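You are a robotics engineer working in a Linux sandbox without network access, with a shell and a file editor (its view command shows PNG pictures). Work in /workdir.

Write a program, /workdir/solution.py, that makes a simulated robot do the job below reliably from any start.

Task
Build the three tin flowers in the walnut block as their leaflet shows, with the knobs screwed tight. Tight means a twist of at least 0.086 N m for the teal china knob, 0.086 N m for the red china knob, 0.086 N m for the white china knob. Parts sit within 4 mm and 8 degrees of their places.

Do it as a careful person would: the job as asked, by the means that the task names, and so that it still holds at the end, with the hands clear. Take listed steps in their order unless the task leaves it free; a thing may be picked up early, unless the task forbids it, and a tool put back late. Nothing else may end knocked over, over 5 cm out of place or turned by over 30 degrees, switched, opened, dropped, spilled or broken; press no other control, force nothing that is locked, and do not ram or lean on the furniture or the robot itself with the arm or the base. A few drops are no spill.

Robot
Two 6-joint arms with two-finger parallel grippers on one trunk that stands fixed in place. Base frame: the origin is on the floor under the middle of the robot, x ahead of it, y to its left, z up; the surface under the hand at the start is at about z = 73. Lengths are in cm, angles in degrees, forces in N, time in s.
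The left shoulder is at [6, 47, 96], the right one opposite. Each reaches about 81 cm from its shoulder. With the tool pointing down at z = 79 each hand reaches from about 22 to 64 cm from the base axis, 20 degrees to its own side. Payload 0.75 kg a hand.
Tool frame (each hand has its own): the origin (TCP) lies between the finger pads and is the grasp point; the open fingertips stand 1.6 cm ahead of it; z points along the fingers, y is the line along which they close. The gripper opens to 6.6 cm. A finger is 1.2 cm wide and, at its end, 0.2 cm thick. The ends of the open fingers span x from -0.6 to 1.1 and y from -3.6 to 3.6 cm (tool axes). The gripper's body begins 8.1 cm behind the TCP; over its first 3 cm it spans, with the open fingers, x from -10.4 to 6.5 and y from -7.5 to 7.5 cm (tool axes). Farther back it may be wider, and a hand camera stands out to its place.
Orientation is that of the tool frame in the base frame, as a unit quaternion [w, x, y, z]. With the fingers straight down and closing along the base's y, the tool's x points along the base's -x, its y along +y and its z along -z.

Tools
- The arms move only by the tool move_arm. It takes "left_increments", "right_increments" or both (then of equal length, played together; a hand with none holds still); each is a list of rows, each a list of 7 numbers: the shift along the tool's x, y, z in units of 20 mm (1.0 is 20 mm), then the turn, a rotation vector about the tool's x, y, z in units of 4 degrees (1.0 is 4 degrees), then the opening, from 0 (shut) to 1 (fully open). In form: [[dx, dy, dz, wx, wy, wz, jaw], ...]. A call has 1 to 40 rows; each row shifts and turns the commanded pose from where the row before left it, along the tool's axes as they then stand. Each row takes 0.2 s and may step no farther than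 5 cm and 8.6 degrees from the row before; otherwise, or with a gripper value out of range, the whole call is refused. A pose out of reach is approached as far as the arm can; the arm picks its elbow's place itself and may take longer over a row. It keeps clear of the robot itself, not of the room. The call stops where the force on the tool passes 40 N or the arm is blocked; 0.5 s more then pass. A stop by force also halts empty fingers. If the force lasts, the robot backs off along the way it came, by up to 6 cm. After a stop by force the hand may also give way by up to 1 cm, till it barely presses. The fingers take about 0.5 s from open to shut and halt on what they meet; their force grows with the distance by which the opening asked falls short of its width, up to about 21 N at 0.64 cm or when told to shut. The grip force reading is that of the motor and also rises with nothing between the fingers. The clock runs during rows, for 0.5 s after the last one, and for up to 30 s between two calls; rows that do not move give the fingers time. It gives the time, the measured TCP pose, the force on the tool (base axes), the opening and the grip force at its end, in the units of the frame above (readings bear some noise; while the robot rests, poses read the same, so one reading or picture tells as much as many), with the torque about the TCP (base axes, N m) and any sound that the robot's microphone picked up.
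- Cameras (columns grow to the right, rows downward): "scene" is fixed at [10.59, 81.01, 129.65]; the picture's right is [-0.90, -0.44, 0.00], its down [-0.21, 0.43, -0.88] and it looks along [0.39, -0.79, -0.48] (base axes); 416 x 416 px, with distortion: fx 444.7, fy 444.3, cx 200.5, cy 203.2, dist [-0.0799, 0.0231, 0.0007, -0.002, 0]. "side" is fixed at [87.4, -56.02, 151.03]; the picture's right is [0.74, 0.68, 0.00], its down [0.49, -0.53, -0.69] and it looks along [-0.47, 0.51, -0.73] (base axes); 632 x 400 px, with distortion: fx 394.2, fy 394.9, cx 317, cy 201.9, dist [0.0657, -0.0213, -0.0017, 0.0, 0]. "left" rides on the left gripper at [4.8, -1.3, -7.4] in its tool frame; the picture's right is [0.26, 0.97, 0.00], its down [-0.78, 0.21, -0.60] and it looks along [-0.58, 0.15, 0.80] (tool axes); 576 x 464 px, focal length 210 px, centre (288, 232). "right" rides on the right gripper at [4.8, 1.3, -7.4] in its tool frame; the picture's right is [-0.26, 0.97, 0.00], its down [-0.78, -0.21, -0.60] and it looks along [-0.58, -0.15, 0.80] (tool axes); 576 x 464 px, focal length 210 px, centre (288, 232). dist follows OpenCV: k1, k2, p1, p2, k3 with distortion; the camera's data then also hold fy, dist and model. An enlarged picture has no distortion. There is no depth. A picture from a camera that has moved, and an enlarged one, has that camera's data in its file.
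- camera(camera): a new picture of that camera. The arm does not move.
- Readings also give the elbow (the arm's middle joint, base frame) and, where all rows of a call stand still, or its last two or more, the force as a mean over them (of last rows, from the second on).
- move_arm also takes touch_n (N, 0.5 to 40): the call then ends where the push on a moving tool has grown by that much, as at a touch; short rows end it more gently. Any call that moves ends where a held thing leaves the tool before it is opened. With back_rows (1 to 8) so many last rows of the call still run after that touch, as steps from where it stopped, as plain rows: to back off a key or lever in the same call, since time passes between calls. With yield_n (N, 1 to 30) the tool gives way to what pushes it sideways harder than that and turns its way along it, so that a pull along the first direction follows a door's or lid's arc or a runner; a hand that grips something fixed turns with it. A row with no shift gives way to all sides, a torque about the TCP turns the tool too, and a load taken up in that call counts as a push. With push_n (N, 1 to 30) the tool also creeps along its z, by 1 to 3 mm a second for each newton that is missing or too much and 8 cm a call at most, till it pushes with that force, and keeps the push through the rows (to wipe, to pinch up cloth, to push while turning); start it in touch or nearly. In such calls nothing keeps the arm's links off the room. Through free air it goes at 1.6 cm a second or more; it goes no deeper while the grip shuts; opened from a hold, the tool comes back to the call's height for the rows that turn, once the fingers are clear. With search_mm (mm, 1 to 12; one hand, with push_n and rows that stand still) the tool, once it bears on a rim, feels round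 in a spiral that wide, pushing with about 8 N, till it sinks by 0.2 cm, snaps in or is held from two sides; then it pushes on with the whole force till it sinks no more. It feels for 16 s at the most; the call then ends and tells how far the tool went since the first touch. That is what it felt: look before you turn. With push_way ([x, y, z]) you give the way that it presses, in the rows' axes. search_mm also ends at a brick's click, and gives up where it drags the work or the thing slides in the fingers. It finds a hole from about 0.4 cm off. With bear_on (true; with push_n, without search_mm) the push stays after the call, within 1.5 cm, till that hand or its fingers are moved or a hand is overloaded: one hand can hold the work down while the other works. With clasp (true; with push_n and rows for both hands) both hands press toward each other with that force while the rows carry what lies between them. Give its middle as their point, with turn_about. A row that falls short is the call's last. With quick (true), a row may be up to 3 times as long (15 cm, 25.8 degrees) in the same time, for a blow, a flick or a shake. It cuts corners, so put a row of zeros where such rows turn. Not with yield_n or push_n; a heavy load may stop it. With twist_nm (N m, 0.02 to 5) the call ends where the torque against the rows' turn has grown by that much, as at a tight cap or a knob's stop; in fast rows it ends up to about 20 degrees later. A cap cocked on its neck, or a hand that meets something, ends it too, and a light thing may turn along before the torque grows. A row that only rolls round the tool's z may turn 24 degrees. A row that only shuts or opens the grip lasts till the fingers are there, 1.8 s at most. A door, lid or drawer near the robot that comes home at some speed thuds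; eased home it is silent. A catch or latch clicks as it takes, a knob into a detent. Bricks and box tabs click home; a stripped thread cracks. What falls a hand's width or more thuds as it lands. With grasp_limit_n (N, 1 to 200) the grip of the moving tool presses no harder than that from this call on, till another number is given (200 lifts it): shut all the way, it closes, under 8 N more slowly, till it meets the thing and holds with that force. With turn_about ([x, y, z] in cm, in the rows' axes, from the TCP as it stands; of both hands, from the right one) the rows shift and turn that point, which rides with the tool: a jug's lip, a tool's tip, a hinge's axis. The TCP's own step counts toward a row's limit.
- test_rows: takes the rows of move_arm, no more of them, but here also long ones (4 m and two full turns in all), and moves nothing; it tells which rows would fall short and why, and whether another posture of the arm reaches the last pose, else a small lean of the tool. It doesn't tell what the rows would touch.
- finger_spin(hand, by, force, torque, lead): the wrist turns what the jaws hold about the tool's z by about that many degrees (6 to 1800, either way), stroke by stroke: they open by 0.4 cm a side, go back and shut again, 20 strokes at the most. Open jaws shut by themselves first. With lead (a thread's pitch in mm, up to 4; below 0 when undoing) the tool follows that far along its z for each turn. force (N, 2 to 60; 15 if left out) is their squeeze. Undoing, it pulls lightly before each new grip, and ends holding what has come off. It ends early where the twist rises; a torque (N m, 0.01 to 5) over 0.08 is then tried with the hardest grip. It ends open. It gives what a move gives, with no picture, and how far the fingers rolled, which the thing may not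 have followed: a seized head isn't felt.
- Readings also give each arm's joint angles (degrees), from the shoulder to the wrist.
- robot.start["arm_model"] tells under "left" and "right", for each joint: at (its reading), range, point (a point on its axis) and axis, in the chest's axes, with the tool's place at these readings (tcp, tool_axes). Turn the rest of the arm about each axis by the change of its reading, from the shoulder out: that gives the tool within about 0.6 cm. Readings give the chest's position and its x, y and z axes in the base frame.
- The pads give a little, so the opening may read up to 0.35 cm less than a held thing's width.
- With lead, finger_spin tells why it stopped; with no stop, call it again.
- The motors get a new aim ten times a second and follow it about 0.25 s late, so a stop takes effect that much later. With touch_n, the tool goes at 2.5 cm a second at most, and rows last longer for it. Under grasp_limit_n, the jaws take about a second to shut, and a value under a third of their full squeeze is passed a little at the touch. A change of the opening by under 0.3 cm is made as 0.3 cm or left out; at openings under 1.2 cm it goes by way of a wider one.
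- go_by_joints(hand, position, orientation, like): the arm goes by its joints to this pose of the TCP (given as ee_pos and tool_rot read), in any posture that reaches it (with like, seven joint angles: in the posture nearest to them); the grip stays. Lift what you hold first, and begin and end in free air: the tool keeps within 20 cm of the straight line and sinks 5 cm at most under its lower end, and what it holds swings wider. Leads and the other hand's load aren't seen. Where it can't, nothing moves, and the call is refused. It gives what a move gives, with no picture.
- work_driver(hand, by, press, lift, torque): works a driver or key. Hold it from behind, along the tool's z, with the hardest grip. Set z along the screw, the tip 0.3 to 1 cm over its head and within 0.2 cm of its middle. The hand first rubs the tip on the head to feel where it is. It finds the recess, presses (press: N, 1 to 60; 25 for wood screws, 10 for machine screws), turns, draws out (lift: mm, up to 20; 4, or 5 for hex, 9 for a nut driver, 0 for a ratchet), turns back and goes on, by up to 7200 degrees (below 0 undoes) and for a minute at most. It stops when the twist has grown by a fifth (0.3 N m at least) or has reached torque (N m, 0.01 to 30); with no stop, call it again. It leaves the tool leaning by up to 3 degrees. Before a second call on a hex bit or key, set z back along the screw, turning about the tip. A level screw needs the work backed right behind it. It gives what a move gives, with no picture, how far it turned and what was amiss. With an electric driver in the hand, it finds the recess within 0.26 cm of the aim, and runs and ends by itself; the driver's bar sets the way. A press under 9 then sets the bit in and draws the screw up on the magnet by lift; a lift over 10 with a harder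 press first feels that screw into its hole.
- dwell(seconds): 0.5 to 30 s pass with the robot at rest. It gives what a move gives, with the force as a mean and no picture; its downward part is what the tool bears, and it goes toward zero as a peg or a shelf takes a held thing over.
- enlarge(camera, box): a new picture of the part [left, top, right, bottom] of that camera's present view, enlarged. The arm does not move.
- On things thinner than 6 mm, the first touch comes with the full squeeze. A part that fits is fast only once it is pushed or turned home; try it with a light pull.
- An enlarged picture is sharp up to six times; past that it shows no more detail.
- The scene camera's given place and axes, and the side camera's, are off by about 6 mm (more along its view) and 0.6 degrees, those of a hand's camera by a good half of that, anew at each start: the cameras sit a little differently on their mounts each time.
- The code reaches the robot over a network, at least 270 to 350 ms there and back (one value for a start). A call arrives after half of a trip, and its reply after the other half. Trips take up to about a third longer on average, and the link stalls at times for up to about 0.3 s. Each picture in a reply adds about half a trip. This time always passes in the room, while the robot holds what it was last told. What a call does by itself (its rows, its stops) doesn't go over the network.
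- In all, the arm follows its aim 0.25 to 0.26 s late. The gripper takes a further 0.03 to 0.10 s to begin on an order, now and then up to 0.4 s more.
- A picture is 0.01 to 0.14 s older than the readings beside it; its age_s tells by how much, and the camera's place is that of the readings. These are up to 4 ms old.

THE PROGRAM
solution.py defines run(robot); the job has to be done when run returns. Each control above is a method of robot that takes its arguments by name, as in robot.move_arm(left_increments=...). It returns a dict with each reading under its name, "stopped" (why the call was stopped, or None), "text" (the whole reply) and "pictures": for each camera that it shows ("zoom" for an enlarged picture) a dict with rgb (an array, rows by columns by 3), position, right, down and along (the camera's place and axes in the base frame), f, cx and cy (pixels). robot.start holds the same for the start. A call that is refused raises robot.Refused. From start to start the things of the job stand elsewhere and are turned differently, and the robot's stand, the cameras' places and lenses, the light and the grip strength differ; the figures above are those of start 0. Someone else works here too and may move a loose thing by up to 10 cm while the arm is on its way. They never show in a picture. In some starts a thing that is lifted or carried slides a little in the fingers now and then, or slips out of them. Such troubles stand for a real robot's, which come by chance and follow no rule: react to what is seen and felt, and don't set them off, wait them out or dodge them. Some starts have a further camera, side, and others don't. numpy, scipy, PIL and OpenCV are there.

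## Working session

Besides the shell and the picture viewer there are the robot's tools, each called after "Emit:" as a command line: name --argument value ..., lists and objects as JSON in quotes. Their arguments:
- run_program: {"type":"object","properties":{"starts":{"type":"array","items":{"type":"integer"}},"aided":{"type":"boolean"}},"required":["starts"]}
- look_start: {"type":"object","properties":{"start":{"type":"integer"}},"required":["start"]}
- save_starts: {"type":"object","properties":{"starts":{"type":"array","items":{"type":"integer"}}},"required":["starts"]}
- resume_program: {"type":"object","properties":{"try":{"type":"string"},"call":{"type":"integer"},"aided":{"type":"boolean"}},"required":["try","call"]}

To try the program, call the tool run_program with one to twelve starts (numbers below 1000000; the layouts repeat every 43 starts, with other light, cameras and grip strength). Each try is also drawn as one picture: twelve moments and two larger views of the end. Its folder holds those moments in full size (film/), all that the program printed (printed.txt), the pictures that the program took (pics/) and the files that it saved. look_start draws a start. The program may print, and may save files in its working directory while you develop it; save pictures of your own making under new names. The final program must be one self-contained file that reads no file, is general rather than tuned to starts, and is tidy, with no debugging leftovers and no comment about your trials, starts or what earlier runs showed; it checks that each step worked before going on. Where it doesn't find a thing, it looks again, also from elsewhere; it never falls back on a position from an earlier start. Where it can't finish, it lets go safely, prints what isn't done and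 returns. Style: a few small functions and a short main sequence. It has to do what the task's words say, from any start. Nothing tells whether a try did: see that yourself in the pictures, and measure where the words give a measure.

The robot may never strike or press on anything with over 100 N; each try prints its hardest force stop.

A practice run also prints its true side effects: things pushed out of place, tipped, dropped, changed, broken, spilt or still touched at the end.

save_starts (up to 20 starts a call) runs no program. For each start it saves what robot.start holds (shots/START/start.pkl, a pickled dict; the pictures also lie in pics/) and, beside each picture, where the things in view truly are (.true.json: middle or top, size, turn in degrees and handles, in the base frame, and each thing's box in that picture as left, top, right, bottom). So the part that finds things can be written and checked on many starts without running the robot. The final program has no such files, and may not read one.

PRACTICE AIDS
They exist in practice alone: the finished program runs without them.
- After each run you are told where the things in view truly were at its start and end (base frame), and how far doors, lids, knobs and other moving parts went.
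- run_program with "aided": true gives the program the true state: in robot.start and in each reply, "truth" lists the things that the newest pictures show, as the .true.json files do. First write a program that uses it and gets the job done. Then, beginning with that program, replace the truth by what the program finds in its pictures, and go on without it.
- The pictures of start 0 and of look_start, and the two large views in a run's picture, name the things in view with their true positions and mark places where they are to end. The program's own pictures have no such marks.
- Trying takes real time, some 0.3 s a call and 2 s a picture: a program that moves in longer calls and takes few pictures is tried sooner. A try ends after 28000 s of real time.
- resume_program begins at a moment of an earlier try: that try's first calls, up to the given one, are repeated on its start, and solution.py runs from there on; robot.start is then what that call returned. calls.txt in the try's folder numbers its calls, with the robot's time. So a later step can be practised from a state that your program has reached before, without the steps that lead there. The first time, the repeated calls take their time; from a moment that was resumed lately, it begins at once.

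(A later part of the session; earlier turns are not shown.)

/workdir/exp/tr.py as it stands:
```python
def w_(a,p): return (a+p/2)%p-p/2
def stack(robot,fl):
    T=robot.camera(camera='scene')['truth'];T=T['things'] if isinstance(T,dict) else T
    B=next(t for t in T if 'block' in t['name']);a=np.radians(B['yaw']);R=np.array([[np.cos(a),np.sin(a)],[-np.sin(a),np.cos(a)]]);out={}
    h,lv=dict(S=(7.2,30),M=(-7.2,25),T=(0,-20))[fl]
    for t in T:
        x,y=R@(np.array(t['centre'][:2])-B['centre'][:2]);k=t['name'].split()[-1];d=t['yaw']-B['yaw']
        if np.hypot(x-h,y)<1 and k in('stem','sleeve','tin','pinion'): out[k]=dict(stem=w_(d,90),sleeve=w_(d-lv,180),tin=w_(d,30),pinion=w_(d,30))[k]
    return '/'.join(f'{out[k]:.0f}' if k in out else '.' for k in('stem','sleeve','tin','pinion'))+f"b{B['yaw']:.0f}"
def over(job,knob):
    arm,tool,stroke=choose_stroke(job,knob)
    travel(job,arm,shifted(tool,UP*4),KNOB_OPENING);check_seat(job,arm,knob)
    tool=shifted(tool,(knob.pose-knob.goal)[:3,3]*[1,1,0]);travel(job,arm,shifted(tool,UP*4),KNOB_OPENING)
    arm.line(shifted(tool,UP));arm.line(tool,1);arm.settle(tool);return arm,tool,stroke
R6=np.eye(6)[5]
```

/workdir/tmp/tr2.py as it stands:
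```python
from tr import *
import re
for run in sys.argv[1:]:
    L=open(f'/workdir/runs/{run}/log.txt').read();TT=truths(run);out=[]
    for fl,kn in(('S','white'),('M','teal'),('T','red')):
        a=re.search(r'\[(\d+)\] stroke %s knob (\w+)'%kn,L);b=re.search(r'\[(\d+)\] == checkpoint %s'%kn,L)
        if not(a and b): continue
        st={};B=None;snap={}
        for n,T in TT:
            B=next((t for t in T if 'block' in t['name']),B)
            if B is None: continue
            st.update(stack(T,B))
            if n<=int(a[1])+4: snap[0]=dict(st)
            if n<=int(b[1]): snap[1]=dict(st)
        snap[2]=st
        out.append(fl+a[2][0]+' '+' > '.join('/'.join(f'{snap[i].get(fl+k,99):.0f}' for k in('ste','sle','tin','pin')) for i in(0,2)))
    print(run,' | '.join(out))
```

Emit:
run_program --starts '[216,217,220,222,225,230,232,234,235,238,241,242]' --aided true

```text
start 216: the program ran to its end; ended at 2252 s after 963 calls; force stops 0; side effects: none; picture: runs/037_start216/film.png
truly, at the start (base frame, cm): walnut block middle [42.9, -1.1, 76.1], turned 129.0 degrees; middle stem middle [56.0, 31.0, 79.7], turned -90.0 degrees; leaf sleeve middle [42.0, 33.4, 75.3], turned 127.0 degrees; short green spindle middle [32.4, 35.0, 75.8], turned 13.0 degrees; copper tart tin middle [55.0, -16.5, 74.8], turned -90.0 degrees; dark pinion middle [44.9, -20.0, 74.8], turned 80.0 degrees; tall stem middle [56.0, 24.5, 81.3], turned -90.0 degrees; leaf sleeve middle [52.1, 15.4, 75.3], turned 110.0 degrees; long green spindle middle [60.2, 15.7, 77.4], turned 29.0 degrees; silver tart tin middle [39.9, -43.0, 73.6], turned -108.0 degrees; dark pinion middle [42.5, -25.7, 74.8], turned -95.0 degrees; short stem middle [56.0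, 18.0, 78.1], turned -90.0 degrees; leaf sleeve middle [38.2, 25.7, 75.3], turned 163.0 degrees; brass tart tin middle [61.0, -37.0, 74.5], turned 114.0 degrees; dark pinion middle [50.6, -43.9, 73.6], turned -60.0 degrees; teal china knob middle [58.9, -23.8, 75.3], turned 159.0 degrees
truly, at the end (base frame, cm): walnut block middle [34.3, -3.2, 76.1], turned 94.0 degrees; middle stem middle [34.8, -10.4, 81.3], turned -89.0 degrees; leaf sleeve middle [33.9, 4.0, 80.1], turned -53.0 degrees; short green spindle middle [34.8, -10.4, 82.8], turned 65.0 degrees; copper tart tin middle [34.8, -10.4, 85.0], turned -86.0 degrees; dark pinion middle [34.8, -10.4, 85.2], turned 95.0 degrees; tall stem middle [34.3, -3.2, 82.9], turned -82.0 degrees; leaf sleeve middle [34.4, -3.2, 80.1], turned 75.0 degrees; long green spindle middle [34.3, -3.2, 84.4], turned -22.0 degrees; silver tart tin middle [34.3, -3.2, 88.2], turned 23.0 degrees; dark pinion middle [34.3, -3.2, 88.4], turned -157.0 degrees; short stem middle [33.9, 4.0, 79.7], turned -88.0 degrees; leaf sleeve middle [34.8, -10.3, 80.1], turned -61.0 degrees; brass tart tin middle [33.9, 4.0, 81.8], turned 126.0 degrees; dark pinion middle [33.9, 4.0, 82.0], turned -173.0 degrees; teal china knob middle [34.8, -10.4, 86.9], turned 157.0 degrees
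Trouble: the middle flower's leaf sleeve is not where it was
Not done: the parts under the red knob are turned too far

start 217: the program ran to its end; ended at 1998 s after 824 calls; force stops 0; side effects: none; picture: runs/037_start217/film.png
truly, at the start (base frame, cm): walnut block middle [42.4, -4.9, 76.1], turned -89.0 degrees; middle stem middle [50.6, 26.2, 79.7], turned -89.0 degrees; leaf sleeve middle [37.7, 24.7, 75.3], turned 97.0 degrees; short green spindle middle [48.0, 30.4, 75.8], turned -139.0 degrees; copper tart tin middle [52.0, -33.9, 74.8], turned 1.0 degrees; dark pinion middle [52.9, -12.6, 74.8], turned -57.0 degrees; tall stem middle [50.7, 19.7, 81.3], turned -89.0 degrees; leaf sleeve middle [28.5, -2.9, 75.3], turned 22.0 degrees; long green spindle middle [50.0, 6.9, 77.4], turned 144.0 degrees; silver tart tin middle [26.9, -13.3, 74.8], turned 160.0 degrees; dark pinion middle [34.0, -8.8, 74.8], turned 140.0 degrees; short stem middle [50.7, 13.2, 78.1], turned -89.0 degrees; leaf sleeve middle [28.1, 30.5, 75.3], turned -106.0 degrees; brass tart tin middle [42.1, -30.6, 74.8], turned -166.0 degrees; dark pinion middle [40.0, -21.1, 74.8], turned -153.0 degrees; teal china knob middle [42.8, -38.7, 75.3], turned 85.0 degrees
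truly, at the end (base frame, cm): walnut block middle [33.4, -2.8, 76.1], turned -88.0 degrees; middle stem middle [33.2, 4.4, 81.3], turned -87.0 degrees; leaf sleeve middle [33.6, -10.1, 80.1], turned 123.0 degrees; short green spindle middle [33.3, 4.3, 82.8], turned -173.0 degrees; copper tart tin middle [33.3, 4.3, 85.0], turned -146.0 degrees; dark pinion middle [33.4, -2.8, 88.4], turned -28.0 degrees; tall stem middle [33.4, -2.8, 82.9], turned 178.0 degrees; leaf sleeve middle [33.2, 4.4, 80.1], turned 120.0 degrees; long green spindle middle [33.4, -2.8, 84.4], turned 32.0 degrees; silver tart tin middle [33.4, -2.8, 88.2], turned 122.0 degrees; dark pinion middle [33.3, 4.3, 85.2], turned 124.0 degrees; short stem middle [33.6, -10.0, 79.7], turned -177.0 degrees; leaf sleeve middle [33.4, -2.9, 80.1], turned -110.0 degrees; brass tart tin middle [33.6, -10.0, 81.8], turned -118.0 degrees; dark pinion middle [33.6, -10.1, 82.0], turned -89.0 degrees; teal china knob middle [33.2, 4.4, 86.9], turned 7.0 degrees

start 220: the program ran to its end; ended at 2027 s after 797 calls; force stops 0; side effects: none; picture: runs/037_start220/film.png
truly, at the start (base frame, cm): walnut block middle [42.5, 0.0, 76.1], turned -90.0 degrees; middle stem middle [51.0, 31.0, 79.7], turned -90.0 degrees; leaf sleeve middle [29.1, 17.3, 75.3], turned 166.0 degrees; short green spindle middle [59.2, 27.4, 73.9], turned -81.0 degrees; copper tart tin middle [30.9, -36.8, 74.8], turned -15.0 degrees; dark pinion middle [54.9, -12.9, 74.8], turned -74.0 degrees; tall stem middle [51.0, 24.5, 81.3], turned -90.0 degrees; leaf sleeve middle [53.4, 10.2, 75.3], turned 86.0 degrees; long green spindle middle [47.4, 24.3, 77.4], turned -91.0 degrees; silver tart tin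 middle [48.4, -27.7, 74.8], turned 106.0 degrees; dark pinion middle [26.5, -10.4, 74.8], turned 58.0 degrees; short stem middle [51.0, 18.0, 78.1], turned -90.0 degrees; leaf sleeve middle [40.9, 15.5, 75.3], turned -146.0 degrees; brass tart tin middle [51.2, -44.7, 73.6], turned -126.0 degrees; dark pinion middle [31.6, -28.0, 74.8], turned 112.0 degrees; teal china knob middle [42.8, -16.1, 75.3], turned 55.0 degrees
truly, at the end (base frame, cm): walnut block middle [32.3, -2.9, 76.1], turned -89.0 degrees; middle stem middle [32.2, 4.3, 81.3], turned -89.0 degrees; leaf sleeve middle [32.2, 4.3, 80.1], turned 115.0 degrees; short green spindle middle [32.2, 4.3, 82.8], turned 165.0 degrees; copper tart tin middle [32.2, 4.3, 85.0], turned -151.0 degrees; dark pinion middle [32.3, -2.8, 88.4], turned 32.0 degrees; tall stem middle [32.3, -2.9, 82.9], turned -92.0 degrees; leaf sleeve middle [32.3, -2.9, 80.1], turned 72.0 degrees; long green spindle middle [32.3, -2.8, 84.4], turned -146.0 degrees; silver tart tin middle [32.3, -2.8, 88.2], turned 154.0 degrees; dark pinion middle [32.2, 4.3, 85.2], turned 119.0 degrees; short stem middle [32.4, -10.0, 79.7], turned -180.0 degrees; leaf sleeve middle [32.4, -10.0, 80.1], turned -58.0 degrees; brass tart tin middle [32.4, -10.0, 81.8], turned -178.0 degrees; dark pinion middle [32.4, -10.0, 82.0], turned 1.0 degrees; teal china knob middle [32.2, 4.3, 86.9], turned -74.0 degrees

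start 222: the program ran to its end; ended at 2081 s after 835 calls; force stops 0; side effects: none; picture: runs/037_start222/film.png
truly, at the start (base frame, cm): walnut block middle [46.4, -16.4, 76.1], turned 8.0 degrees; middle stem middle [56.0, 21.0, 79.7], turned -90.0 degrees; leaf sleeve middle [38.0, 8.9, 75.3], turned -6.0 degrees; short green spindle middle [46.2, -7.1, 75.8], turned 123.0 degrees; copper tart tin middle [54.4, -29.0, 74.8], turned 25.0 degrees; dark pinion middle [41.6, -32.8, 74.8], turned -28.0 degrees; tall stem middle [56.0, 14.5, 81.3], turned -90.0 degrees; leaf sleeve middle [36.1, 19.9, 75.3], turned -13.0 degrees; long green spindle middle [43.1, 17.6, 77.4], turned 12.0 degrees; silver tart tin middle [32.0, -41.7, 74.8], turned -131.0 degrees; dark pinion middle [39.3, -40.4, 74.8], turned 147.0 degrees; short stem middle [56.0, 8.0, 78.1], turned -90.0 degrees; leaf sleeve middle [47.7, 28.9, 73.8], turned 174.0 degrees; brass tart tin middle [57.9, -39.7, 74.8], turned 158.0 degrees; dark pinion middle [48.5, -40.8, 74.8], turned 177.0 degrees; teal china knob middle [47.8, -29.6, 75.3], turned 177.0 degrees
truly, at the end (base frame, cm): walnut block middle [34.4, -3.3, 76.1], turned 86.0 degrees; middle stem middle [33.9, -10.5, 81.3], turned -95.0 degrees; leaf sleeve middle [33.8, -10.5, 80.1], turned -70.0 degrees; short green spindle middle [33.8, -10.5, 82.8], turned 155.0 degrees; copper tart tin middle [33.8, -10.4, 85.0], turned 53.0 degrees; dark pinion middle [35.0, 3.9, 82.0], turned -123.0 degrees; tall stem middle [34.4, -3.3, 82.9], turned 179.0 degrees; leaf sleeve middle [35.0, 3.9, 80.1], turned 117.0 degrees; long green spindle middle [34.4, -3.3, 84.4], turned -21.0 degrees; silver tart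 tin middle [34.4, -3.3, 88.2], turned -96.0 degrees; dark pinion middle [34.4, -3.3, 88.4], turned -37.0 degrees; short stem middle [35.0, 3.9, 79.7], turned 172.0 degrees; leaf sleeve middle [34.4, -3.3, 80.1], turned 69.0 degrees; brass tart tin middle [35.0, 3.9, 81.8], turned 88.0 degrees; dark pinion middle [33.8, -10.5, 85.2], turned 142.0 degrees; teal china knob middle [33.9, -10.5, 86.9], turned 170.0 degrees

start 225: the program ran to its end; ended at 2227 s after 995 calls; force stops 0; side effects: none; picture: runs/037_start225/film.png
truly, at the start (base frame, cm): walnut block middle [53.5, -7.6, 76.1], turned -178.0 degrees; middle stem middle [61.0, 31.0, 79.7], turned -90.0 degrees; leaf sleeve middle [44.3, 37.9, 74.1], turned -3.0 degrees; short green spindle middle [65.1, 24.6, 75.8], turned -127.0 degrees; copper tart tin middle [51.3, -42.4, 73.6], turned -165.0 degrees; dark pinion middle [38.7, -32.9, 74.8], turned -135.0 degrees; tall stem middle [61.0, 24.5, 81.3], turned -90.0 degrees; leaf sleeve middle [35.4, 6.8, 75.3], turned 120.0 degrees; long green spindle middle [62.9, 35.9, 77.4], turned 119.0 degrees; silver tart tin middle [60.2, -27.5, 74.8], turned -90.0 degrees; dark pinion middle [58.6, -15.6, 74.8], turned -170.0 degrees; short stem middle [61.0, 18.0, 78.1], turned -90.0 degrees; leaf sleeve middle [46.3, 17.4, 75.3], turned -83.0 degrees; brass tart tin middle [50.8, -31.9, 74.8], turned -89.0 degrees; dark pinion middle [53.5, -17.7, 74.8], turned -106.0 degrees; teal china knob middle [38.5, -5.1, 75.3], turned -50.0 degrees
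truly, at the end (base frame, cm): walnut block middle [38.6, -3.4, 76.1], turned -93.0 degrees; middle stem middle [39.0, 3.8, 81.3], turned -179.0 degrees; leaf sleeve middle [38.6, -3.4, 80.1], turned -107.0 degrees; short green spindle middle [39.0, 3.8, 82.8], turned -173.0 degrees; copper tart tin middle [39.0, 3.8, 85.0], turned -3.0 degrees; dark pinion middle [38.3, -10.6, 82.0], turned 153.0 degrees; tall stem middle [38.6, -3.4, 82.9], turned -90.0 degrees; leaf sleeve middle [38.3, -10.6, 80.1], turned 121.0 degrees; long green spindle middle [38.6, -3.4, 84.4], turned 71.0 degrees; silver tart tin middle [38.6, -3.4, 88.2], turned -69.0 degrees; dark pinion middle [38.6, -3.4, 88.4], turned -159.0 degrees; short stem middle [38.2, -10.6, 79.7], turned 176.0 degrees; leaf sleeve middle [39.0, 3.8, 80.1], turned -67.0 degrees; brass tart tin middle [38.3, -10.6, 81.8], turned -149.0 degrees; dark pinion middle [39.0, 3.7, 85.2], turned -63.0 degrees; teal china knob middle [39.0, 3.8, 86.9], turned -148.0 degrees
Trouble: the fingers did not close on the part as they should

start 230: the program ran to its end; ended at 1888 s after 1123 calls; force stops 0; side effects: none; picture: runs/037_start230/film.png
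truly, at the start (base frame, cm): walnut block middle [52.5, -5.0, 76.1], turned -90.0 degrees; middle stem middle [61.0, 26.0, 79.7], turned -90.0 degrees; leaf sleeve middle [67.6, 18.7, 74.1], turned 178.0 degrees; short green spindle middle [39.3, 22.5, 75.8], turned -40.0 degrees; copper tart tin middle [50.8, -49.4, 73.6], turned -102.0 degrees; dark pinion middle [34.2, -10.4, 74.8], turned -22.0 degrees; tall stem middle [61.0, 19.5, 81.3], turned -90.0 degrees; leaf sleeve middle [35.8, 17.4, 75.3], turned -34.0 degrees; long green spindle middle [42.3, 6.4, 77.4], turned -168.0 degrees; silver tart tin middle [44.3, -24.2, 74.8], turned -80.0 degrees; dark pinion middle [40.6, -12.1, 74.8], turned -15.0 degrees; short stem middle [61.0, 13.0, 78.1], turned -90.0 degrees; leaf sleeve middle [55.7, 34.2, 74.1], turned -99.0 degrees; brass tart tin middle [44.1, -35.0, 74.8], turned 154.0 degrees; dark pinion middle [61.4, -12.6, 74.8], turned -160.0 degrees; teal china knob middle [62.3, -23.8, 75.3], turned 24.0 degrees
truly, at the end (base frame, cm): walnut block middle [39.3, -3.1, 76.1], turned -91.0 degrees; middle stem middle [39.5, 4.1, 81.3], turned 179.0 degrees; leaf sleeve middle [73.1, 20.4, 74.1], turned -178.0 degrees; short green spindle middle [39.3, 22.5, 75.8], turned -40.0 degrees; copper tart tin middle [50.8, -49.4, 73.6], turned -102.0 degrees; dark pinion middle [40.0, -46.8, 73.6], turned -99.0 degrees; tall stem middle [39.4, -3.2, 82.9], turned -91.0 degrees; leaf sleeve middle [39.1, -10.3, 80.1], turned -46.0 degrees; long green spindle middle [44.7, 17.7, 77.4], turned -158.0 degrees; silver tart tin middle [44.3, -24.2, 74.8], turned -80.0 degrees; dark pinion middle [54.3, -34.9, 74.8], turned -39.0 degrees; short stem middle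 [39.2, -10.3, 79.7], turned 179.0 degrees; leaf sleeve middle [39.5, 4.1, 80.1], turned 119.0 degrees; brass tart tin middle [44.1, -35.0, 74.8], turned 154.0 degrees; dark pinion middle [61.4, -12.6, 74.8], turned -160.0 degrees; teal china knob middle [62.3, -23.8, 75.3], turned 24.0 degrees
Trouble: the tall flower's leaf sleeve is not where it was
Trouble: no arm gets there without touching something
Trouble: no arm gets there without touching something
Trouble: no arm gets there without touching something
Trouble: no arm gets there without touching something
Trouble: no arm gets there without touching something
Trouble: no arm gets there without touching something
Stopped, because a step failed again and again. Not done: tall flower's leaf sleeve, middle flower's spindle, tall flower's spindle, brass tin, copper tin, silver tin, short flower's pinion, middle flower's pinion, tall flower's pinion, white knob, teal knob, red knob

start 232: the program ran to its end; ended at 2138 s after 924 calls; force stops 0; side effects: none; picture: runs/037_start232/film.png
truly, at the start (base frame, cm): walnut block middle [47.5, 0.0, 76.1], turned -90.0 degrees; middle stem middle [56.0, 31.0, 79.7], turned -90.0 degrees; leaf sleeve middle [40.5, 22.7, 75.3], turned -38.0 degrees; short green spindle middle [29.6, 12.4, 75.8], turned -118.0 degrees; copper tart tin middle [46.5, -16.1, 74.8], turned -19.0 degrees; dark pinion middle [54.9, -2.2, 74.8], turned -118.0 degrees; tall stem middle [56.0, 24.5, 81.3], turned -90.0 degrees; leaf sleeve middle [32.9, 24.0, 75.3], turned 118.0 degrees; long green spindle middle [56.8, 13.3, 77.4], turned -17.0 degrees; silver tart tin middle [45.2, -37.9, 74.4], turned 144.0 degrees; dark pinion middle [31.4, -22.0, 74.8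], turned -2.0 degrees; short stem middle [56.0, 18.0, 78.1], turned -90.0 degrees; leaf sleeve middle [48.7, 36.6, 75.3], turned 66.0 degrees; brass tart tin middle [57.8, -36.8, 74.8], turned -146.0 degrees; dark pinion middle [56.8, -22.4, 74.8], turned -106.0 degrees; teal china knob middle [30.2, -34.1, 75.3], turned 50.0 degrees
truly, at the end (base frame, cm): walnut block middle [34.9, -2.9, 76.1], turned -89.0 degrees; middle stem middle [34.7, 4.3, 81.3], turned 1.0 degrees; leaf sleeve middle [34.7, 4.3, 80.1], turned -62.0 degrees; short green spindle middle [34.7, 4.3, 82.8], turned -77.0 degrees; copper tart tin middle [34.7, 4.3, 85.0], turned -120.0 degrees; dark pinion middle [34.8, -2.9, 88.4], turned -147.0 degrees; tall stem middle [34.8, -2.9, 82.9], turned -89.0 degrees; leaf sleeve middle [34.8, -3.0, 80.1], turned -106.0 degrees; long green spindle middle [34.8, -2.9, 84.4], turned -37.0 degrees; silver tart tin middle [34.8, -2.9, 88.2], turned -146.0 degrees; dark pinion middle [34.7, 4.3, 85.2], turned 91.0 degrees; short stem middle [35.1, -10.1, 79.7], turned -180.0 degrees; leaf sleeve middle [35.1, -10.1, 80.1], turned 124.0 degrees; brass tart tin middle [35.0, -10.1, 81.8], turned -117.0 degrees; dark pinion middle [35.0, -10.1, 82.0], turned -27.0 degrees; teal china knob middle [34.7, 4.3, 86.9], turned 128.0 degrees
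Trouble: the white knob is not where it was

start 234: the program ran to its end; ended at 2024 s after 823 calls; force stops 0; side effects: none; picture: runs/037_start234/film.png
truly, at the start (base frame, cm): walnut block middle [53.8, -3.0, 76.1], turned -106.0 degrees; middle stem middle [56.0, 31.0, 79.7], turned -90.0 degrees; leaf sleeve middle [39.6, 5.2, 75.3], turned -115.0 degrees; short green spindle middle [52.6, 25.1, 75.8], turned -148.0 degrees; copper tart tin middle [47.0, -43.5, 73.6], turned -135.0 degrees; dark pinion middle [56.9, -35.7, 74.8], turned 14.0 degrees; tall stem middle [56.0, 24.5, 81.3], turned -90.0 degrees; leaf sleeve middle [30.7, 14.4, 75.3], turned 87.0 degrees; long green spindle middle [57.6, 36.3, 77.4], turned -106.0 degrees; silver tart tin middle [50.0, -24.5, 74.8], turned -123.0 degrees; dark pinion middle [42.2, -1.1, 74.8], turned -7.0 degrees; short stem middle [56.0, 18.0, 78.1], turned -90.0 degrees; leaf sleeve middle [31.6, 34.1, 75.3], turned -18.0 degrees; brass tart tin middle [33.6, -7.7, 74.8], turned 165.0 degrees; dark pinion middle [29.8, -27.0, 74.8], turned 83.0 degrees; teal china knob middle [35.8, -20.8, 75.3], turned -95.0 degrees
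truly, at the end (base frame, cm): walnut block middle [34.3, -2.7, 76.1], turned -92.0 degrees; middle stem middle [34.5, 4.5, 81.3], turned -96.0 degrees; leaf sleeve middle [34.5, 4.5, 80.1], turned -67.0 degrees; short green spindle middle [34.5, 4.5, 82.8], turned -125.0 degrees; copper tart tin middle [34.5, 4.5, 85.0], turned 88.0 degrees; dark pinion middle [34.2, -2.7, 88.4], turned 115.0 degrees; tall stem middle [34.3, -2.7, 82.9], turned -95.0 degrees; leaf sleeve middle [34.0, -9.9, 80.1], turned 121.0 degrees; long green spindle middle [34.2, -2.7, 84.4], turned -169.0 degrees; silver tart tin middle [34.2, -2.7, 88.2], turned -154.0 degrees; dark pinion middle [34.5, 4.5, 85.2], turned -32.0 degrees; short stem middle [34.0, -9.9, 79.7], turned 174.0 degrees; leaf sleeve middle [34.3, -2.7, 80.1], turned 70.0 degrees; brass tart tin middle [34.0, -9.9, 81.8], turned 118.0 degrees; dark pinion middle [34.0, -9.9, 82.0], turned 58.0 degrees; teal china knob middle [34.5, 4.5, 86.9], turned -127.0 degrees

start 235: the program ran to its end; ended at 2157 s after 880 calls; force stops 0; side effects: none; picture: runs/037_start235/film.png
truly, at the start (base frame, cm): walnut block middle [48.9, -9.4, 76.1], turned 159.0 degrees; middle stem middle [56.0, 26.0, 79.7], turned -90.0 degrees; leaf sleeve middle [37.9, 33.5, 74.2], turned 78.0 degrees; short green spindle middle [31.2, 2.0, 75.8], turned -4.0 degrees; copper tart tin middle [34.8, -22.2, 74.8], turned 19.0 degrees; dark pinion middle [50.8, -30.9, 74.8], turned 133.0 degrees; tall stem middle [56.0, 19.5, 81.3], turned -90.0 degrees; leaf sleeve middle [43.1, 15.7, 75.3], turned 87.0 degrees; long green spindle middle [60.4, 19.9, 77.4], turned -14.0 degrees; silver tart tin middle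 [49.3, -47.3, 73.6], turned 34.0 degrees; dark pinion middle [41.5, -42.7, 74.4], turned 57.0 degrees; short stem middle [56.0, 13.0, 78.1], turned -90.0 degrees; leaf sleeve middle [39.4, 7.4, 75.3], turned 178.0 degrees; brass tart tin middle [60.5, -46.3, 73.6], turned -88.0 degrees; dark pinion middle [57.0, -32.5, 74.8], turned 22.0 degrees; teal china knob middle [43.0, -27.8, 75.3], turned -55.0 degrees
truly, at the end (base frame, cm): walnut block middle [34.5, -3.1, 76.1], turned 93.0 degrees; middle stem middle [34.9, -10.3, 81.3], turned -91.0 degrees; leaf sleeve middle [34.9, -10.3, 80.1], turned -63.0 degrees; short green spindle middle [34.9, -10.3, 82.8], turned -108.0 degrees; copper tart tin middle [34.9, -10.3, 85.0], turned 64.0 degrees; dark pinion middle [34.1, 4.1, 82.0], turned 168.0 degrees; tall stem middle [34.5, -3.1, 82.9], turned -88.0 degrees; leaf sleeve middle [34.1, 4.1, 80.1], turned -48.0 degrees; long green spindle middle [34.5, -3.1, 84.4], turned -61.0 degrees; silver tart tin middle [34.5, -3.1, 88.2], turned 91.0 degrees; dark pinion middle [34.5, -3.1, 88.4], turned 146.0 degrees; short stem middle [34.1, 4.1, 79.7], turned -87.0 degrees; leaf sleeve middle [34.5, -3.1, 80.1], turned -105.0 degrees; brass tart tin middle [34.1, 4.1, 81.8], turned -75.0 degrees; dark pinion middle [34.9, -10.3, 85.2], turned 4.0 degrees; teal china knob middle [34.9, -10.3, 86.9], turned -66.0 degrees
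Not done: the parts under the white knob are turned too far

start 238: the program ran to its end; ended at 2667 s after 1334 calls; force stops 0; side effects: none; picture: runs/037_start238/film.png
truly, at the start (base frame, cm): walnut block middle [43.3, -1.1, 76.1], turned -180.0 degrees; middle stem middle [56.0, 36.0, 79.7], turned -90.0 degrees; leaf sleeve middle [32.4, 7.9, 75.3], turned 3.0 degrees; short green spindle middle [51.6, 39.8, 75.8], turned 20.0 degrees; copper tart tin middle [59.4, -29.8, 74.8], turned 55.0 degrees; dark pinion middle [58.4, -0.6, 74.8], turned 148.0 degrees; tall stem middle [56.0, 29.5, 81.3], turned -90.0 degrees; leaf sleeve middle [56.6, 17.7, 75.3], turned 113.0 degrees; long green spindle middle [44.4, 21.8, 77.4], turned -68.0 degrees; silver tart tin middle [36.6, -10.4, 74.8], turned 102.0 degrees; dark pinion middle [29.5, -19.0, 74.8], turned 32.0 degrees; short stem middle [56.0, 23.0, 78.1], turned -90.0 degrees; leaf sleeve middle [37.8, 11.9, 75.3], turned -16.0 degrees; brass tart tin middle [41.4, -32.7, 74.5], turned -29.0 degrees; dark pinion middle [58.4, -12.3, 74.8], turned -3.0 degrees; teal china knob middle [47.9, -9.9, 75.3], turned -90.0 degrees
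truly, at the end (base frame, cm): walnut block middle [34.2, -2.7, 76.1], turned -92.0 degrees; middle stem middle [34.5, 4.5, 81.3], turned 178.0 degrees; leaf sleeve middle [34.0, -9.9, 80.1], turned 132.0 degrees; short green spindle middle [34.5, 4.4, 82.8], turned -26.0 degrees; copper tart tin middle [34.5, 4.5, 85.0], turned 93.0 degrees; dark pinion middle [63.9, 1.5, 73.6], turned -70.0 degrees; tall stem middle [34.2, -2.7, 82.9], turned -92.0 degrees; leaf sleeve middle [34.2, -2.7, 80.1], turned 74.0 degrees; long green spindle middle [34.2, -2.7, 84.4], turned -100.0 degrees; silver tart tin middle [34.2, -2.7, 88.2], turned 64.0 degrees; dark pinion middle [33.9, -10.0, 82.0], turned 12.0 degrees; short stem middle [33.9, -9.9, 79.7], turned 178.0 degrees; leaf sleeve middle [34.6, 4.5, 80.1], turned -61.0 degrees; brass tart tin middle [34.0, -9.9, 81.8], turned 102.0 degrees; dark pinion middle [34.6, 4.5, 85.2], turned 33.0 degrees; teal china knob middle [47.9, -9.9, 75.3], turned -90.0 degrees
Trouble: the middle flower's spindle is not where it was
Trouble: the fingers did not close on the part as they should
Trouble: no arm gets there without touching something
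Trouble: no arm gets there without touching something
Trouble: no arm gets there without touching something
Trouble: no arm gets there without touching something
Trouble: no arm gets there without touching something
Trouble: no arm gets there without touching something
Stopped, because a step failed again and again. Not done: tall flower's pinion, white knob, teal knob, red knob

start 241: the program ran to its end; ended at 2197 s after 963 calls; force stops 0; side effects: none; picture: runs/037_start241/film.png
truly, at the start (base frame, cm): walnut block middle [41.9, -10.2, 76.1], turned -26.0 degrees; middle stem middle [56.0, 21.0, 79.7], turned -90.0 degrees; leaf sleeve middle [39.7, 24.7, 75.3], turned -49.0 degrees; short green spindle middle [35.0, 1.6, 75.8], turned -77.0 degrees; copper tart tin middle [59.4, -43.7, 74.8], turned 57.0 degrees; dark pinion middle [33.7, -40.7, 74.8], turned -171.0 degrees; tall stem middle [56.0, 14.5, 81.3], turned -90.0 degrees; leaf sleeve middle [52.4, 10.3, 75.3], turned 85.0 degrees; long green spindle middle [58.7, -8.0, 77.4], turned 174.0 degrees; silver tart tin middle [39.7, -28.9, 74.8], turned -99.0 degrees; dark pinion middle [40.2, -36.8, 74.8], turned -102.0 degrees; short stem middle [56.0, 8.0, 78.1], turned -90.0 degrees; leaf sleeve middle [32.6, 26.9, 75.3], turned -37.0 degrees; brass tart tin middle [49.8, -36.4, 74.8], turned 94.0 degrees; dark pinion middle [46.1, -46.8, 74.8], turned 66.0 degrees; teal china knob middle [48.6, -24.4, 75.3], turned -19.0 degrees
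truly, at the end (base frame, cm): walnut block middle [34.5, -3.3, 76.1], turned -87.0 degrees; middle stem middle [34.1, 3.9, 81.3], turned -88.0 degrees; leaf sleeve middle [34.1, 3.9, 80.1], turned -61.0 degrees; short green spindle middle [34.1, 3.8, 82.8], turned -93.0 degrees; copper tart tin middle [34.1, 3.8, 85.0], turned 3.0 degrees; dark pinion middle [34.5, -3.3, 88.4], turned -115.0 degrees; tall stem middle [34.5, -3.3, 82.9], turned -87.0 degrees; leaf sleeve middle [34.5, -3.3, 80.1], turned 76.0 degrees; long green spindle middle [34.5, -3.3, 84.4], turned -176.0 degrees; silver tart tin middle [34.5, -3.3, 88.2], turned -115.0 degrees; dark pinion middle [34.1, 3.8, 85.2], turned 34.0 degrees; short stem middle [34.8, -10.5, 79.7], turned 179.0 degrees; leaf sleeve middle [34.8, -10.5, 80.1], turned 130.0 degrees; brass tart tin middle [34.8, -10.5, 81.8], turned 129.0 degrees; dark pinion middle [34.8, -10.5, 82.0], turned 160.0 degrees; teal china knob middle [34.1, 3.9, 86.9], turned -18.0 degrees
Trouble: the hand does not get to its place

start 242: the program ran to its end; ended at 2816 s after 1265 calls; force stops 0; side effects: none; picture: runs/037_start242/film.png
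truly, at the start (base frame, cm): walnut block middle [52.5, -5.0, 76.1], turned -90.0 degrees; middle stem middle [61.0, 26.0, 79.7], turned -90.0 degrees; leaf sleeve middle [39.5, 3.4, 75.3], turned -18.0 degrees; short green spindle middle [64.1, 31.8, 75.8], turned -117.0 degrees; copper tart tin middle [51.5, -21.7, 74.8], turned -29.0 degrees; dark pinion middle [44.2, -12.8, 74.8], turned 107.0 degrees; tall stem middle [61.0, 19.5, 81.3], turned -90.0 degrees; leaf sleeve middle [44.0, 26.4, 75.3], turned 41.0 degrees; long green spindle middle [33.9, 17.6, 77.4], turned -81.0 degrees; silver tart tin middle [63.7, -12.3, 74.8], turned 1.0 degrees; dark pinion middle [34.9, -9.0, 74.8], turned 120.0 degrees; short stem middle [61.0, 13.0, 78.1], turned -90.0 degrees; leaf sleeve middle [41.9, 14.6, 75.3], turned -165.0 degrees; brass tart tin middle [40.9, -23.2, 74.8], turned 32.0 degrees; dark pinion middle [49.9, -34.6, 74.8], turned 151.0 degrees; teal china knob middle [37.5, -37.5, 75.3], turned 113.0 degrees
truly, at the end (base frame, cm): walnut block middle [39.4, -3.3, 76.1], turned -91.0 degrees; middle stem middle [39.5, 3.9, 81.3], turned 180.0 degrees; leaf sleeve middle [39.4, -3.3, 80.1], turned 69.0 degrees; short green spindle middle [39.5, 3.9, 82.8], turned -160.0 degrees; copper tart tin middle [39.5, 3.9, 85.0], turned 119.0 degrees; dark pinion middle [39.4, -3.3, 88.4], turned 116.0 degrees; tall stem middle [39.4, -3.3, 82.9], turned -87.0 degrees; leaf sleeve middle [39.3, -10.5, 80.1], turned 118.0 degrees; long green spindle middle [39.4, -3.3, 84.4], turned -156.0 degrees; silver tart tin middle [39.4, -3.3, 88.2], turned -1.0 degrees; dark pinion middle [39.5, 3.9, 85.2], turned 0.0 degrees; short stem middle [39.3, -10.5, 79.7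], turned 179.0 degrees; leaf sleeve middle [39.5, 3.9, 80.1], turned -64.0 degrees; brass tart tin middle [39.3, -10.5, 81.8], turned 86.0 degrees; dark pinion middle [39.3, -10.5, 82.0], turned 146.0 degrees; teal china knob middle [39.5, 3.9, 86.9], turned -28.0 degrees
Trouble: the hand does not get to its place
Trouble: stopped in row 9 (right hand): the held thing left the tool; the commanded pose is now the measured one
Trouble: the hand does not get to its place
```

```bash
cd /workdir
cut -c1-200 runs/037_start230/log.txt | sed -n '/checkpoint middle flower.s leaf/,$p' | head -30; echo; cut -c1-200 runs/037_start238/log.txt | sed -n '/checkpoint middle flower.s pinion/,$p' | head -40
```

```text
[313] == checkpoint middle flower's leaf sleeve cpu 85 t 592.3 
[313] fetch tall flower's leaf sleeve ((left True 8.21) (right True inf) (left False 8.14) (left False 11.11)) (0.83 0.81) 
[313] pick tall flower's leaf sleeve left [18.49 23.73 -1.1 ] tilt 3.85 lean 37.50 az 345 
[315]    seen 0.13 d[0.06 0.28 0.01] r[-2.4  1.6  6.9]  #34
[315] TROUBLE the tall flower's leaf sleeve is not where it was ((left [-27.31  51.05  66.94  11.62  26.95 -17.63] 2.79)) 
[451] surveyed block [-9.64  1.84 -0.  ] -91.26 missing () tilted () 
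[451] fetch tall flower's leaf sleeve ((left True inf) (right True inf)) (0.83 0.81) 
[451] TROUBLE no arm gets there without touching something () 
[586] surveyed block [-9.64  1.82 -0.  ] -91.26 missing () tilted () 
[586] fetch tall flower's leaf sleeve ((left True inf) (right True inf)) (0.83 0.81) 
[586] TROUBLE no arm gets there without touching something () 
[720] surveyed block [-9.62  1.83 -0.  ] -91.30 missing () tilted () 
[720] fetch tall flower's leaf sleeve ((left True inf) (right True inf)) (0.83 0.81) 
[720] TROUBLE no arm gets there without touching something () 
[853] surveyed block [-9.64  1.85 -0.  ] -91.24 missing () tilted () 
[853] fetch tall flower's leaf sleeve ((left True inf) (right True inf)) (0.83 0.81) 
[853] TROUBLE no arm gets there without touching something () 
[988] surveyed block [-9.66  1.83 -0.  ] -91.24 missing () tilted () 
[988] fetch tall flower's leaf sleeve ((left True inf) (right True inf)) (0.83 0.81) 
[988] TROUBLE no arm gets there without touching something () 
[1123] surveyed block [-9.64  1.81 -0.  ] -91.30 missing () tilted () 
[1123] fetch tall flower's leaf sleeve ((left True inf) (right True inf)) (0.83 0.81) 
[1123] TROUBLE no arm gets there without touching something () 

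[705] == checkpoint middle flower's pinion cpu 165 t 1401.3 
[705] fetch tall flower's pinion ((left True 22.27) (right True 9.73) (left False 24.09) (left False 27.59) (right False 17.07) (right False 11.65)) (1.82 1.55) 
[705] pick tall flower's pinion right [14.44 -5.61 -0.03] tilt 0.01 lean 37.50 az 285 
[707]    seen 0.82 d[0.   0.06 0.01] r[-0.   0.   0.2]  #95
[712]    at [-0.02  0.04  0.03] 
[714]    width 0.00 
[714] TROUBLE the fingers did not close on the part as they should ((right [ 37.51  65.51  45.55  19.5   34.4  -24.62] 0.00)) 
[801] surveyed block [-9.74 -7.78  0.  ] -92.00 missing () tilted ((tall flower's pinion 180)) 
[809] examine tall flower's pinion True 179.87 d[-0.03 -0.01  0.04] r[-0.1 -0.1 59.8]  #96 #97 #98
[809] fetch tall flower's pinion ((left True inf) (right True inf)) (1.83 1.55) 
[809] TROUBLE no arm gets there without touching something ((left [-31.12  58.66  44.67 -10.95  61.18  33.64] 6.61)) 
[907] surveyed block [-9.73 -7.73 -0.  ] -92.02 missing () tilted ((tall flower's pinion 180)) 
[914] examine tall flower's pinion True 179.95 d[-0.04 -0.    0.03] r[  0.   -0.  149.8]  #99 #100 #101
[914] fetch tall flower's pinion ((left True inf) (right True inf)) (1.81 1.55) 
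[914] TROUBLE no arm gets there without touching something ((right [36.43 58.43 45.48  7.3  58.03 -9.9 ] 6.61)) 
[1016] surveyed block [-9.74 -7.77  0.  ] -92.14 missing () tilted ((tall flower's pinion 180)) 
[1023] examine tall flower's pinion True 179.89 d[-0.05 -0.05  0.03] r[-0.   0.  30.2]  #102 #103 #104
[1023] fetch tall flower's pinion ((left True inf) (right True inf)) (1.82 1.55) 
[1023] TROUBLE no arm gets there without touching something ((right [41.   59.49 42.95 -0.6  59.51 13.09] 6.61)) 
[1111] surveyed block [-9.71 -7.77 -0.  ] -91.96 missing () tilted ((tall flower's pinion 180)) 
[1118] examine tall flower's pinion True 179.94 d[-0.03  0.01  0.03] r[ 0.  -0.  60.1]  #105 #106 #107
[1118] fetch tall flower's pinion ((left True inf) (right True inf)) (1.83 1.55) 
[1118] TROUBLE no arm gets there without touching something ((right [36.5  58.11 45.66  7.35 58.02 -9.74] 6.61)) 
[1212] surveyed block [-9.74 -7.7  -0.  ] -92.06 missing () tilted ((tall flower's pinion 180)) 
[1219] examine tall flower's pinion True 179.91 d[0.   0.01 0.03] r[-0. -0. 60.]  #108 #109 #110
[1219] fetch tall flower's pinion ((left True inf) (right True inf)) (1.81 1.55) 
[1219] TROUBLE no arm gets there without touching something ((right [41.01 59.09 43.72 -0.86 59.15 12.99] 6.61)) 
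[1326] surveyed block [-9.73 -7.78  0.  ] -92.16 missing () tilted ((tall flower's pinion 180)) 
[1333] examine tall flower's pinion True 179.94 d[-0.01  0.03  0.02] r[-0. -0. 90.]  #111 #112 #113
[1333] fetch tall flower's pinion ((left True inf) (right True inf)) (1.82 1.55) 
[1333] TROUBLE no arm gets there without touching something ((right [ 36.08  58.64  44.74   7.48  58.55 -10.05] 6.61)) 
```

```bash
cd /workdir/tmp; python3 tr2.py $(ls ../runs | grep -E '^037') 2>&1 | cut -c1-220; for s in 216 235 241 225; do echo $s; grep -h "turned \|squared\|stroke" ../runs/037_start$s/log.txt | cut -c1-90; done
```

```text
037_start216 Sl 0/13/14/13 > -2/3/2/3 | Mr 0/5/5/7 > -3/0/0/1 | Tr -1/5/6/7 > 4/1/-11/-11
037_start217 Sr 0/14/14/14 > 1/1/0/-1 | Ml 0/6/5/5 > 1/3/2/2 | Tr 0/7/5/6 > -4/-2/0/0
037_start220 Sr 0/14/14/14 > -1/1/1/0 | Ml 0/6/5/5 > 0/-1/-2/-2 | Tr 0/5/8/7 > -3/1/3/1
037_start222 Sl 0/13/14/13 > -4/1/2/1 | Mr 0/6/6/6 > -1/-1/-3/-4 | Tr -1/4/6/5 > 3/3/-2/-3
037_start225 Sr 0/14/14/14 > -1/4/4/6 | Ml 1/6/6/6 > 4/1/0/0 | Tr 1/8/6/6 > 3/6/-6/-6
037_start230 
037_start232 Sr -1/14/14/14 > -1/3/2/2 | Ml 0/6/5/5 > 0/2/-1/0 | Tr 0/6/7/7 > 0/3/3/2
037_start234 Sr 0/15/14/-15 > -4/3/0/0 | Ml 0/6/6/6 > -4/0/0/0 | Tr 0/9/6/6 > -3/2/-2/-3
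037_start235 Sl 0/14/14/14 > 0/9/12/-15 | Mr 0/6/6/6 > -4/-1/1/1 | Tr 0/6/10/6 > -1/2/-2/-7
037_start238 
037_start241 Sr 0/14/14/13 > -4/7/6/7 | Ml 0/6/5/6 > -1/1/0/1 | Tr 0/6/6/6 > 0/3/2/2
037_start242 Sr 0/14/14/14 > 0/-1/-3/-3 | Ml 0/6/6/6 > 1/2/0/1 | Tr 0/5/7/5 > 4/0/0/-3
216
[684] stroke white knob left 300 [52.5] (2.88 inf) 
[788]    turned short flower's leaf sleeve 3.54  #98 #99
[790]    turned brass tin 2.67  #100
[808] stroke teal knob right 60 [150.] (inf 1.00) 
[853]    turned middle flower's leaf sleeve 0.43  #108 #109
[855]    turned copper tin 0.09  #110
[877] stroke red knob right 60 [150.] (inf 1.00) 
[925]    turned tall flower's leaf sleeve -2.26  #118 #119
[927]    turned silver tin -14.19  #120
[927] stroke red knob right 60 [150.] (inf 1.00) 
[936]    squared -9.00 stopped in row 7 (right hand): the torque grew by the amount asked;
[942]    turned tall flower's leaf sleeve 0.10  #122 #123
[944]    turned silver tin -11.53  #124
[944] stroke red knob right 60 [150.] (inf 1.00) 
[954]    squared -6.86 stopped in row 5 (right hand): the torque grew by the amount asked;
[960]    turned tall flower's leaf sleeve 0.76  #126 #127
[962]    turned silver tin -10.87  #128
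235
[563] stroke white knob left 300 [52.5] (2.87 inf) 
[667]    turned short flower's leaf sleeve 10.22  #97 #98
[669]    turned brass tin 12.01  #99
[669] stroke white knob left 300 [52.5] (2.87 inf) 
[676]    squared 9.00 stopped in row 10 (left hand): the torque grew by the amount asked; 
[682]    turned short flower's leaf sleeve 6.20  #101 #102
[684]    turned brass tin 7.51  #103
[684] stroke white knob left 300 [52.5] (2.87 inf) 
[695]    squared 8.23 stopped in row 5 (left hand): the torque grew by the amount asked; t
[701]    turned short flower's leaf sleeve 9.81  #105 #106
[703]    turned brass tin 11.50  #107
[728] stroke teal knob right 45 [150.] (inf 1.00) 
[773]    turned middle flower's leaf sleeve 2.71  #115 #116
[775]    turned copper tin 4.53  #117
[775] stroke teal knob right 45 [150.] (inf 1.00) 
[786]    squared 4.34 None 
[792]    turned middle flower's leaf sleeve -0.94  #119 #120
[794]    turned copper tin 0.70  #121
[814] stroke red knob right 60 [150.] (inf 1.00) 
[862]    turned tall flower's leaf sleeve 5.71  #129 #130
[864]    turned silver tin 2.25  #131
[864] stroke red knob right 60 [150.] (inf 1.00) 
[871]    squared 4.77 None 
[877]    turned tall flower's leaf sleeve 1.36  #133 #134
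[879]    turned silver tin -2.02  #135
241
[677] stroke white knob right 120 [52.5] (inf 2.89) 
[781]    turned short flower's leaf sleeve 10.86  #95 #96
[783]    turned brass tin 10.37  #97
[783] stroke white knob right 120 [52.5] (inf 2.89) 
[794]    squared 9.00 stopped in row 8 (right hand): the torque grew by the amount asked; 
[800]    turned short flower's leaf sleeve 9.56  #99 #100
[802]    turned brass tin 9.74  #101
[802] stroke white knob right 120 [52.5] (inf 2.89) 
[810]    squared 9.00 stopped in row 7 (right hand): the torque grew by the amount asked; 
[816]    turned short flower's leaf sleeve 6.09  #103 #104
[818]    turned brass tin 6.47  #105
[837] stroke teal knob left 0 [150.] (1.00 inf) 
[881]    turned middle flower's leaf sleeve 1.03  #114 #115
[883]    turned copper tin 0.45  #116
[908] stroke red knob right 60 [150.] (inf 1.00) 
[960]    turned tall flower's leaf sleeve 2.49  #124 #125
[962]    turned silver tin 2.57  #126
225
[690] stroke white knob right 120 [60.] (inf 2.88) 
[780]    turned short flower's leaf sleeve 3.10  #91 #92
[782]    turned brass tin 3.60  #93
[804] stroke teal knob left 0 [150.] (1.23 inf) 
[858]    turned middle flower's leaf sleeve -3.55  #101 #102
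[860]    turned copper tin -4.58  #103
[860] stroke teal knob left 0 [150.] (1.23 inf) 
[868]    squared -4.88 None 
[874]    turned middle flower's leaf sleeve 0.56  #105 #106
[876]    turned copper tin -0.62  #107
[899] stroke red knob right 45 [150.] (inf 1.48) 
[958]    turned tall flower's leaf sleeve 3.09  #115 #116
[960]    turned silver tin -9.17  #117
[960] stroke red knob right 45 [150.] (inf 1.48) 
[971]    squared -3.65 None 
[977]    turned tall flower's leaf sleeve 6.30  #119 #120
[979]    turned silver tin -5.84  #121
[979] stroke red knob right 45 [150.] (inf 1.48) 
[986]    squared 0.28 None 
[992]    turned tall flower's leaf sleeve 5.87  #123 #124
[994]    turned silver tin -6.49  #125
```

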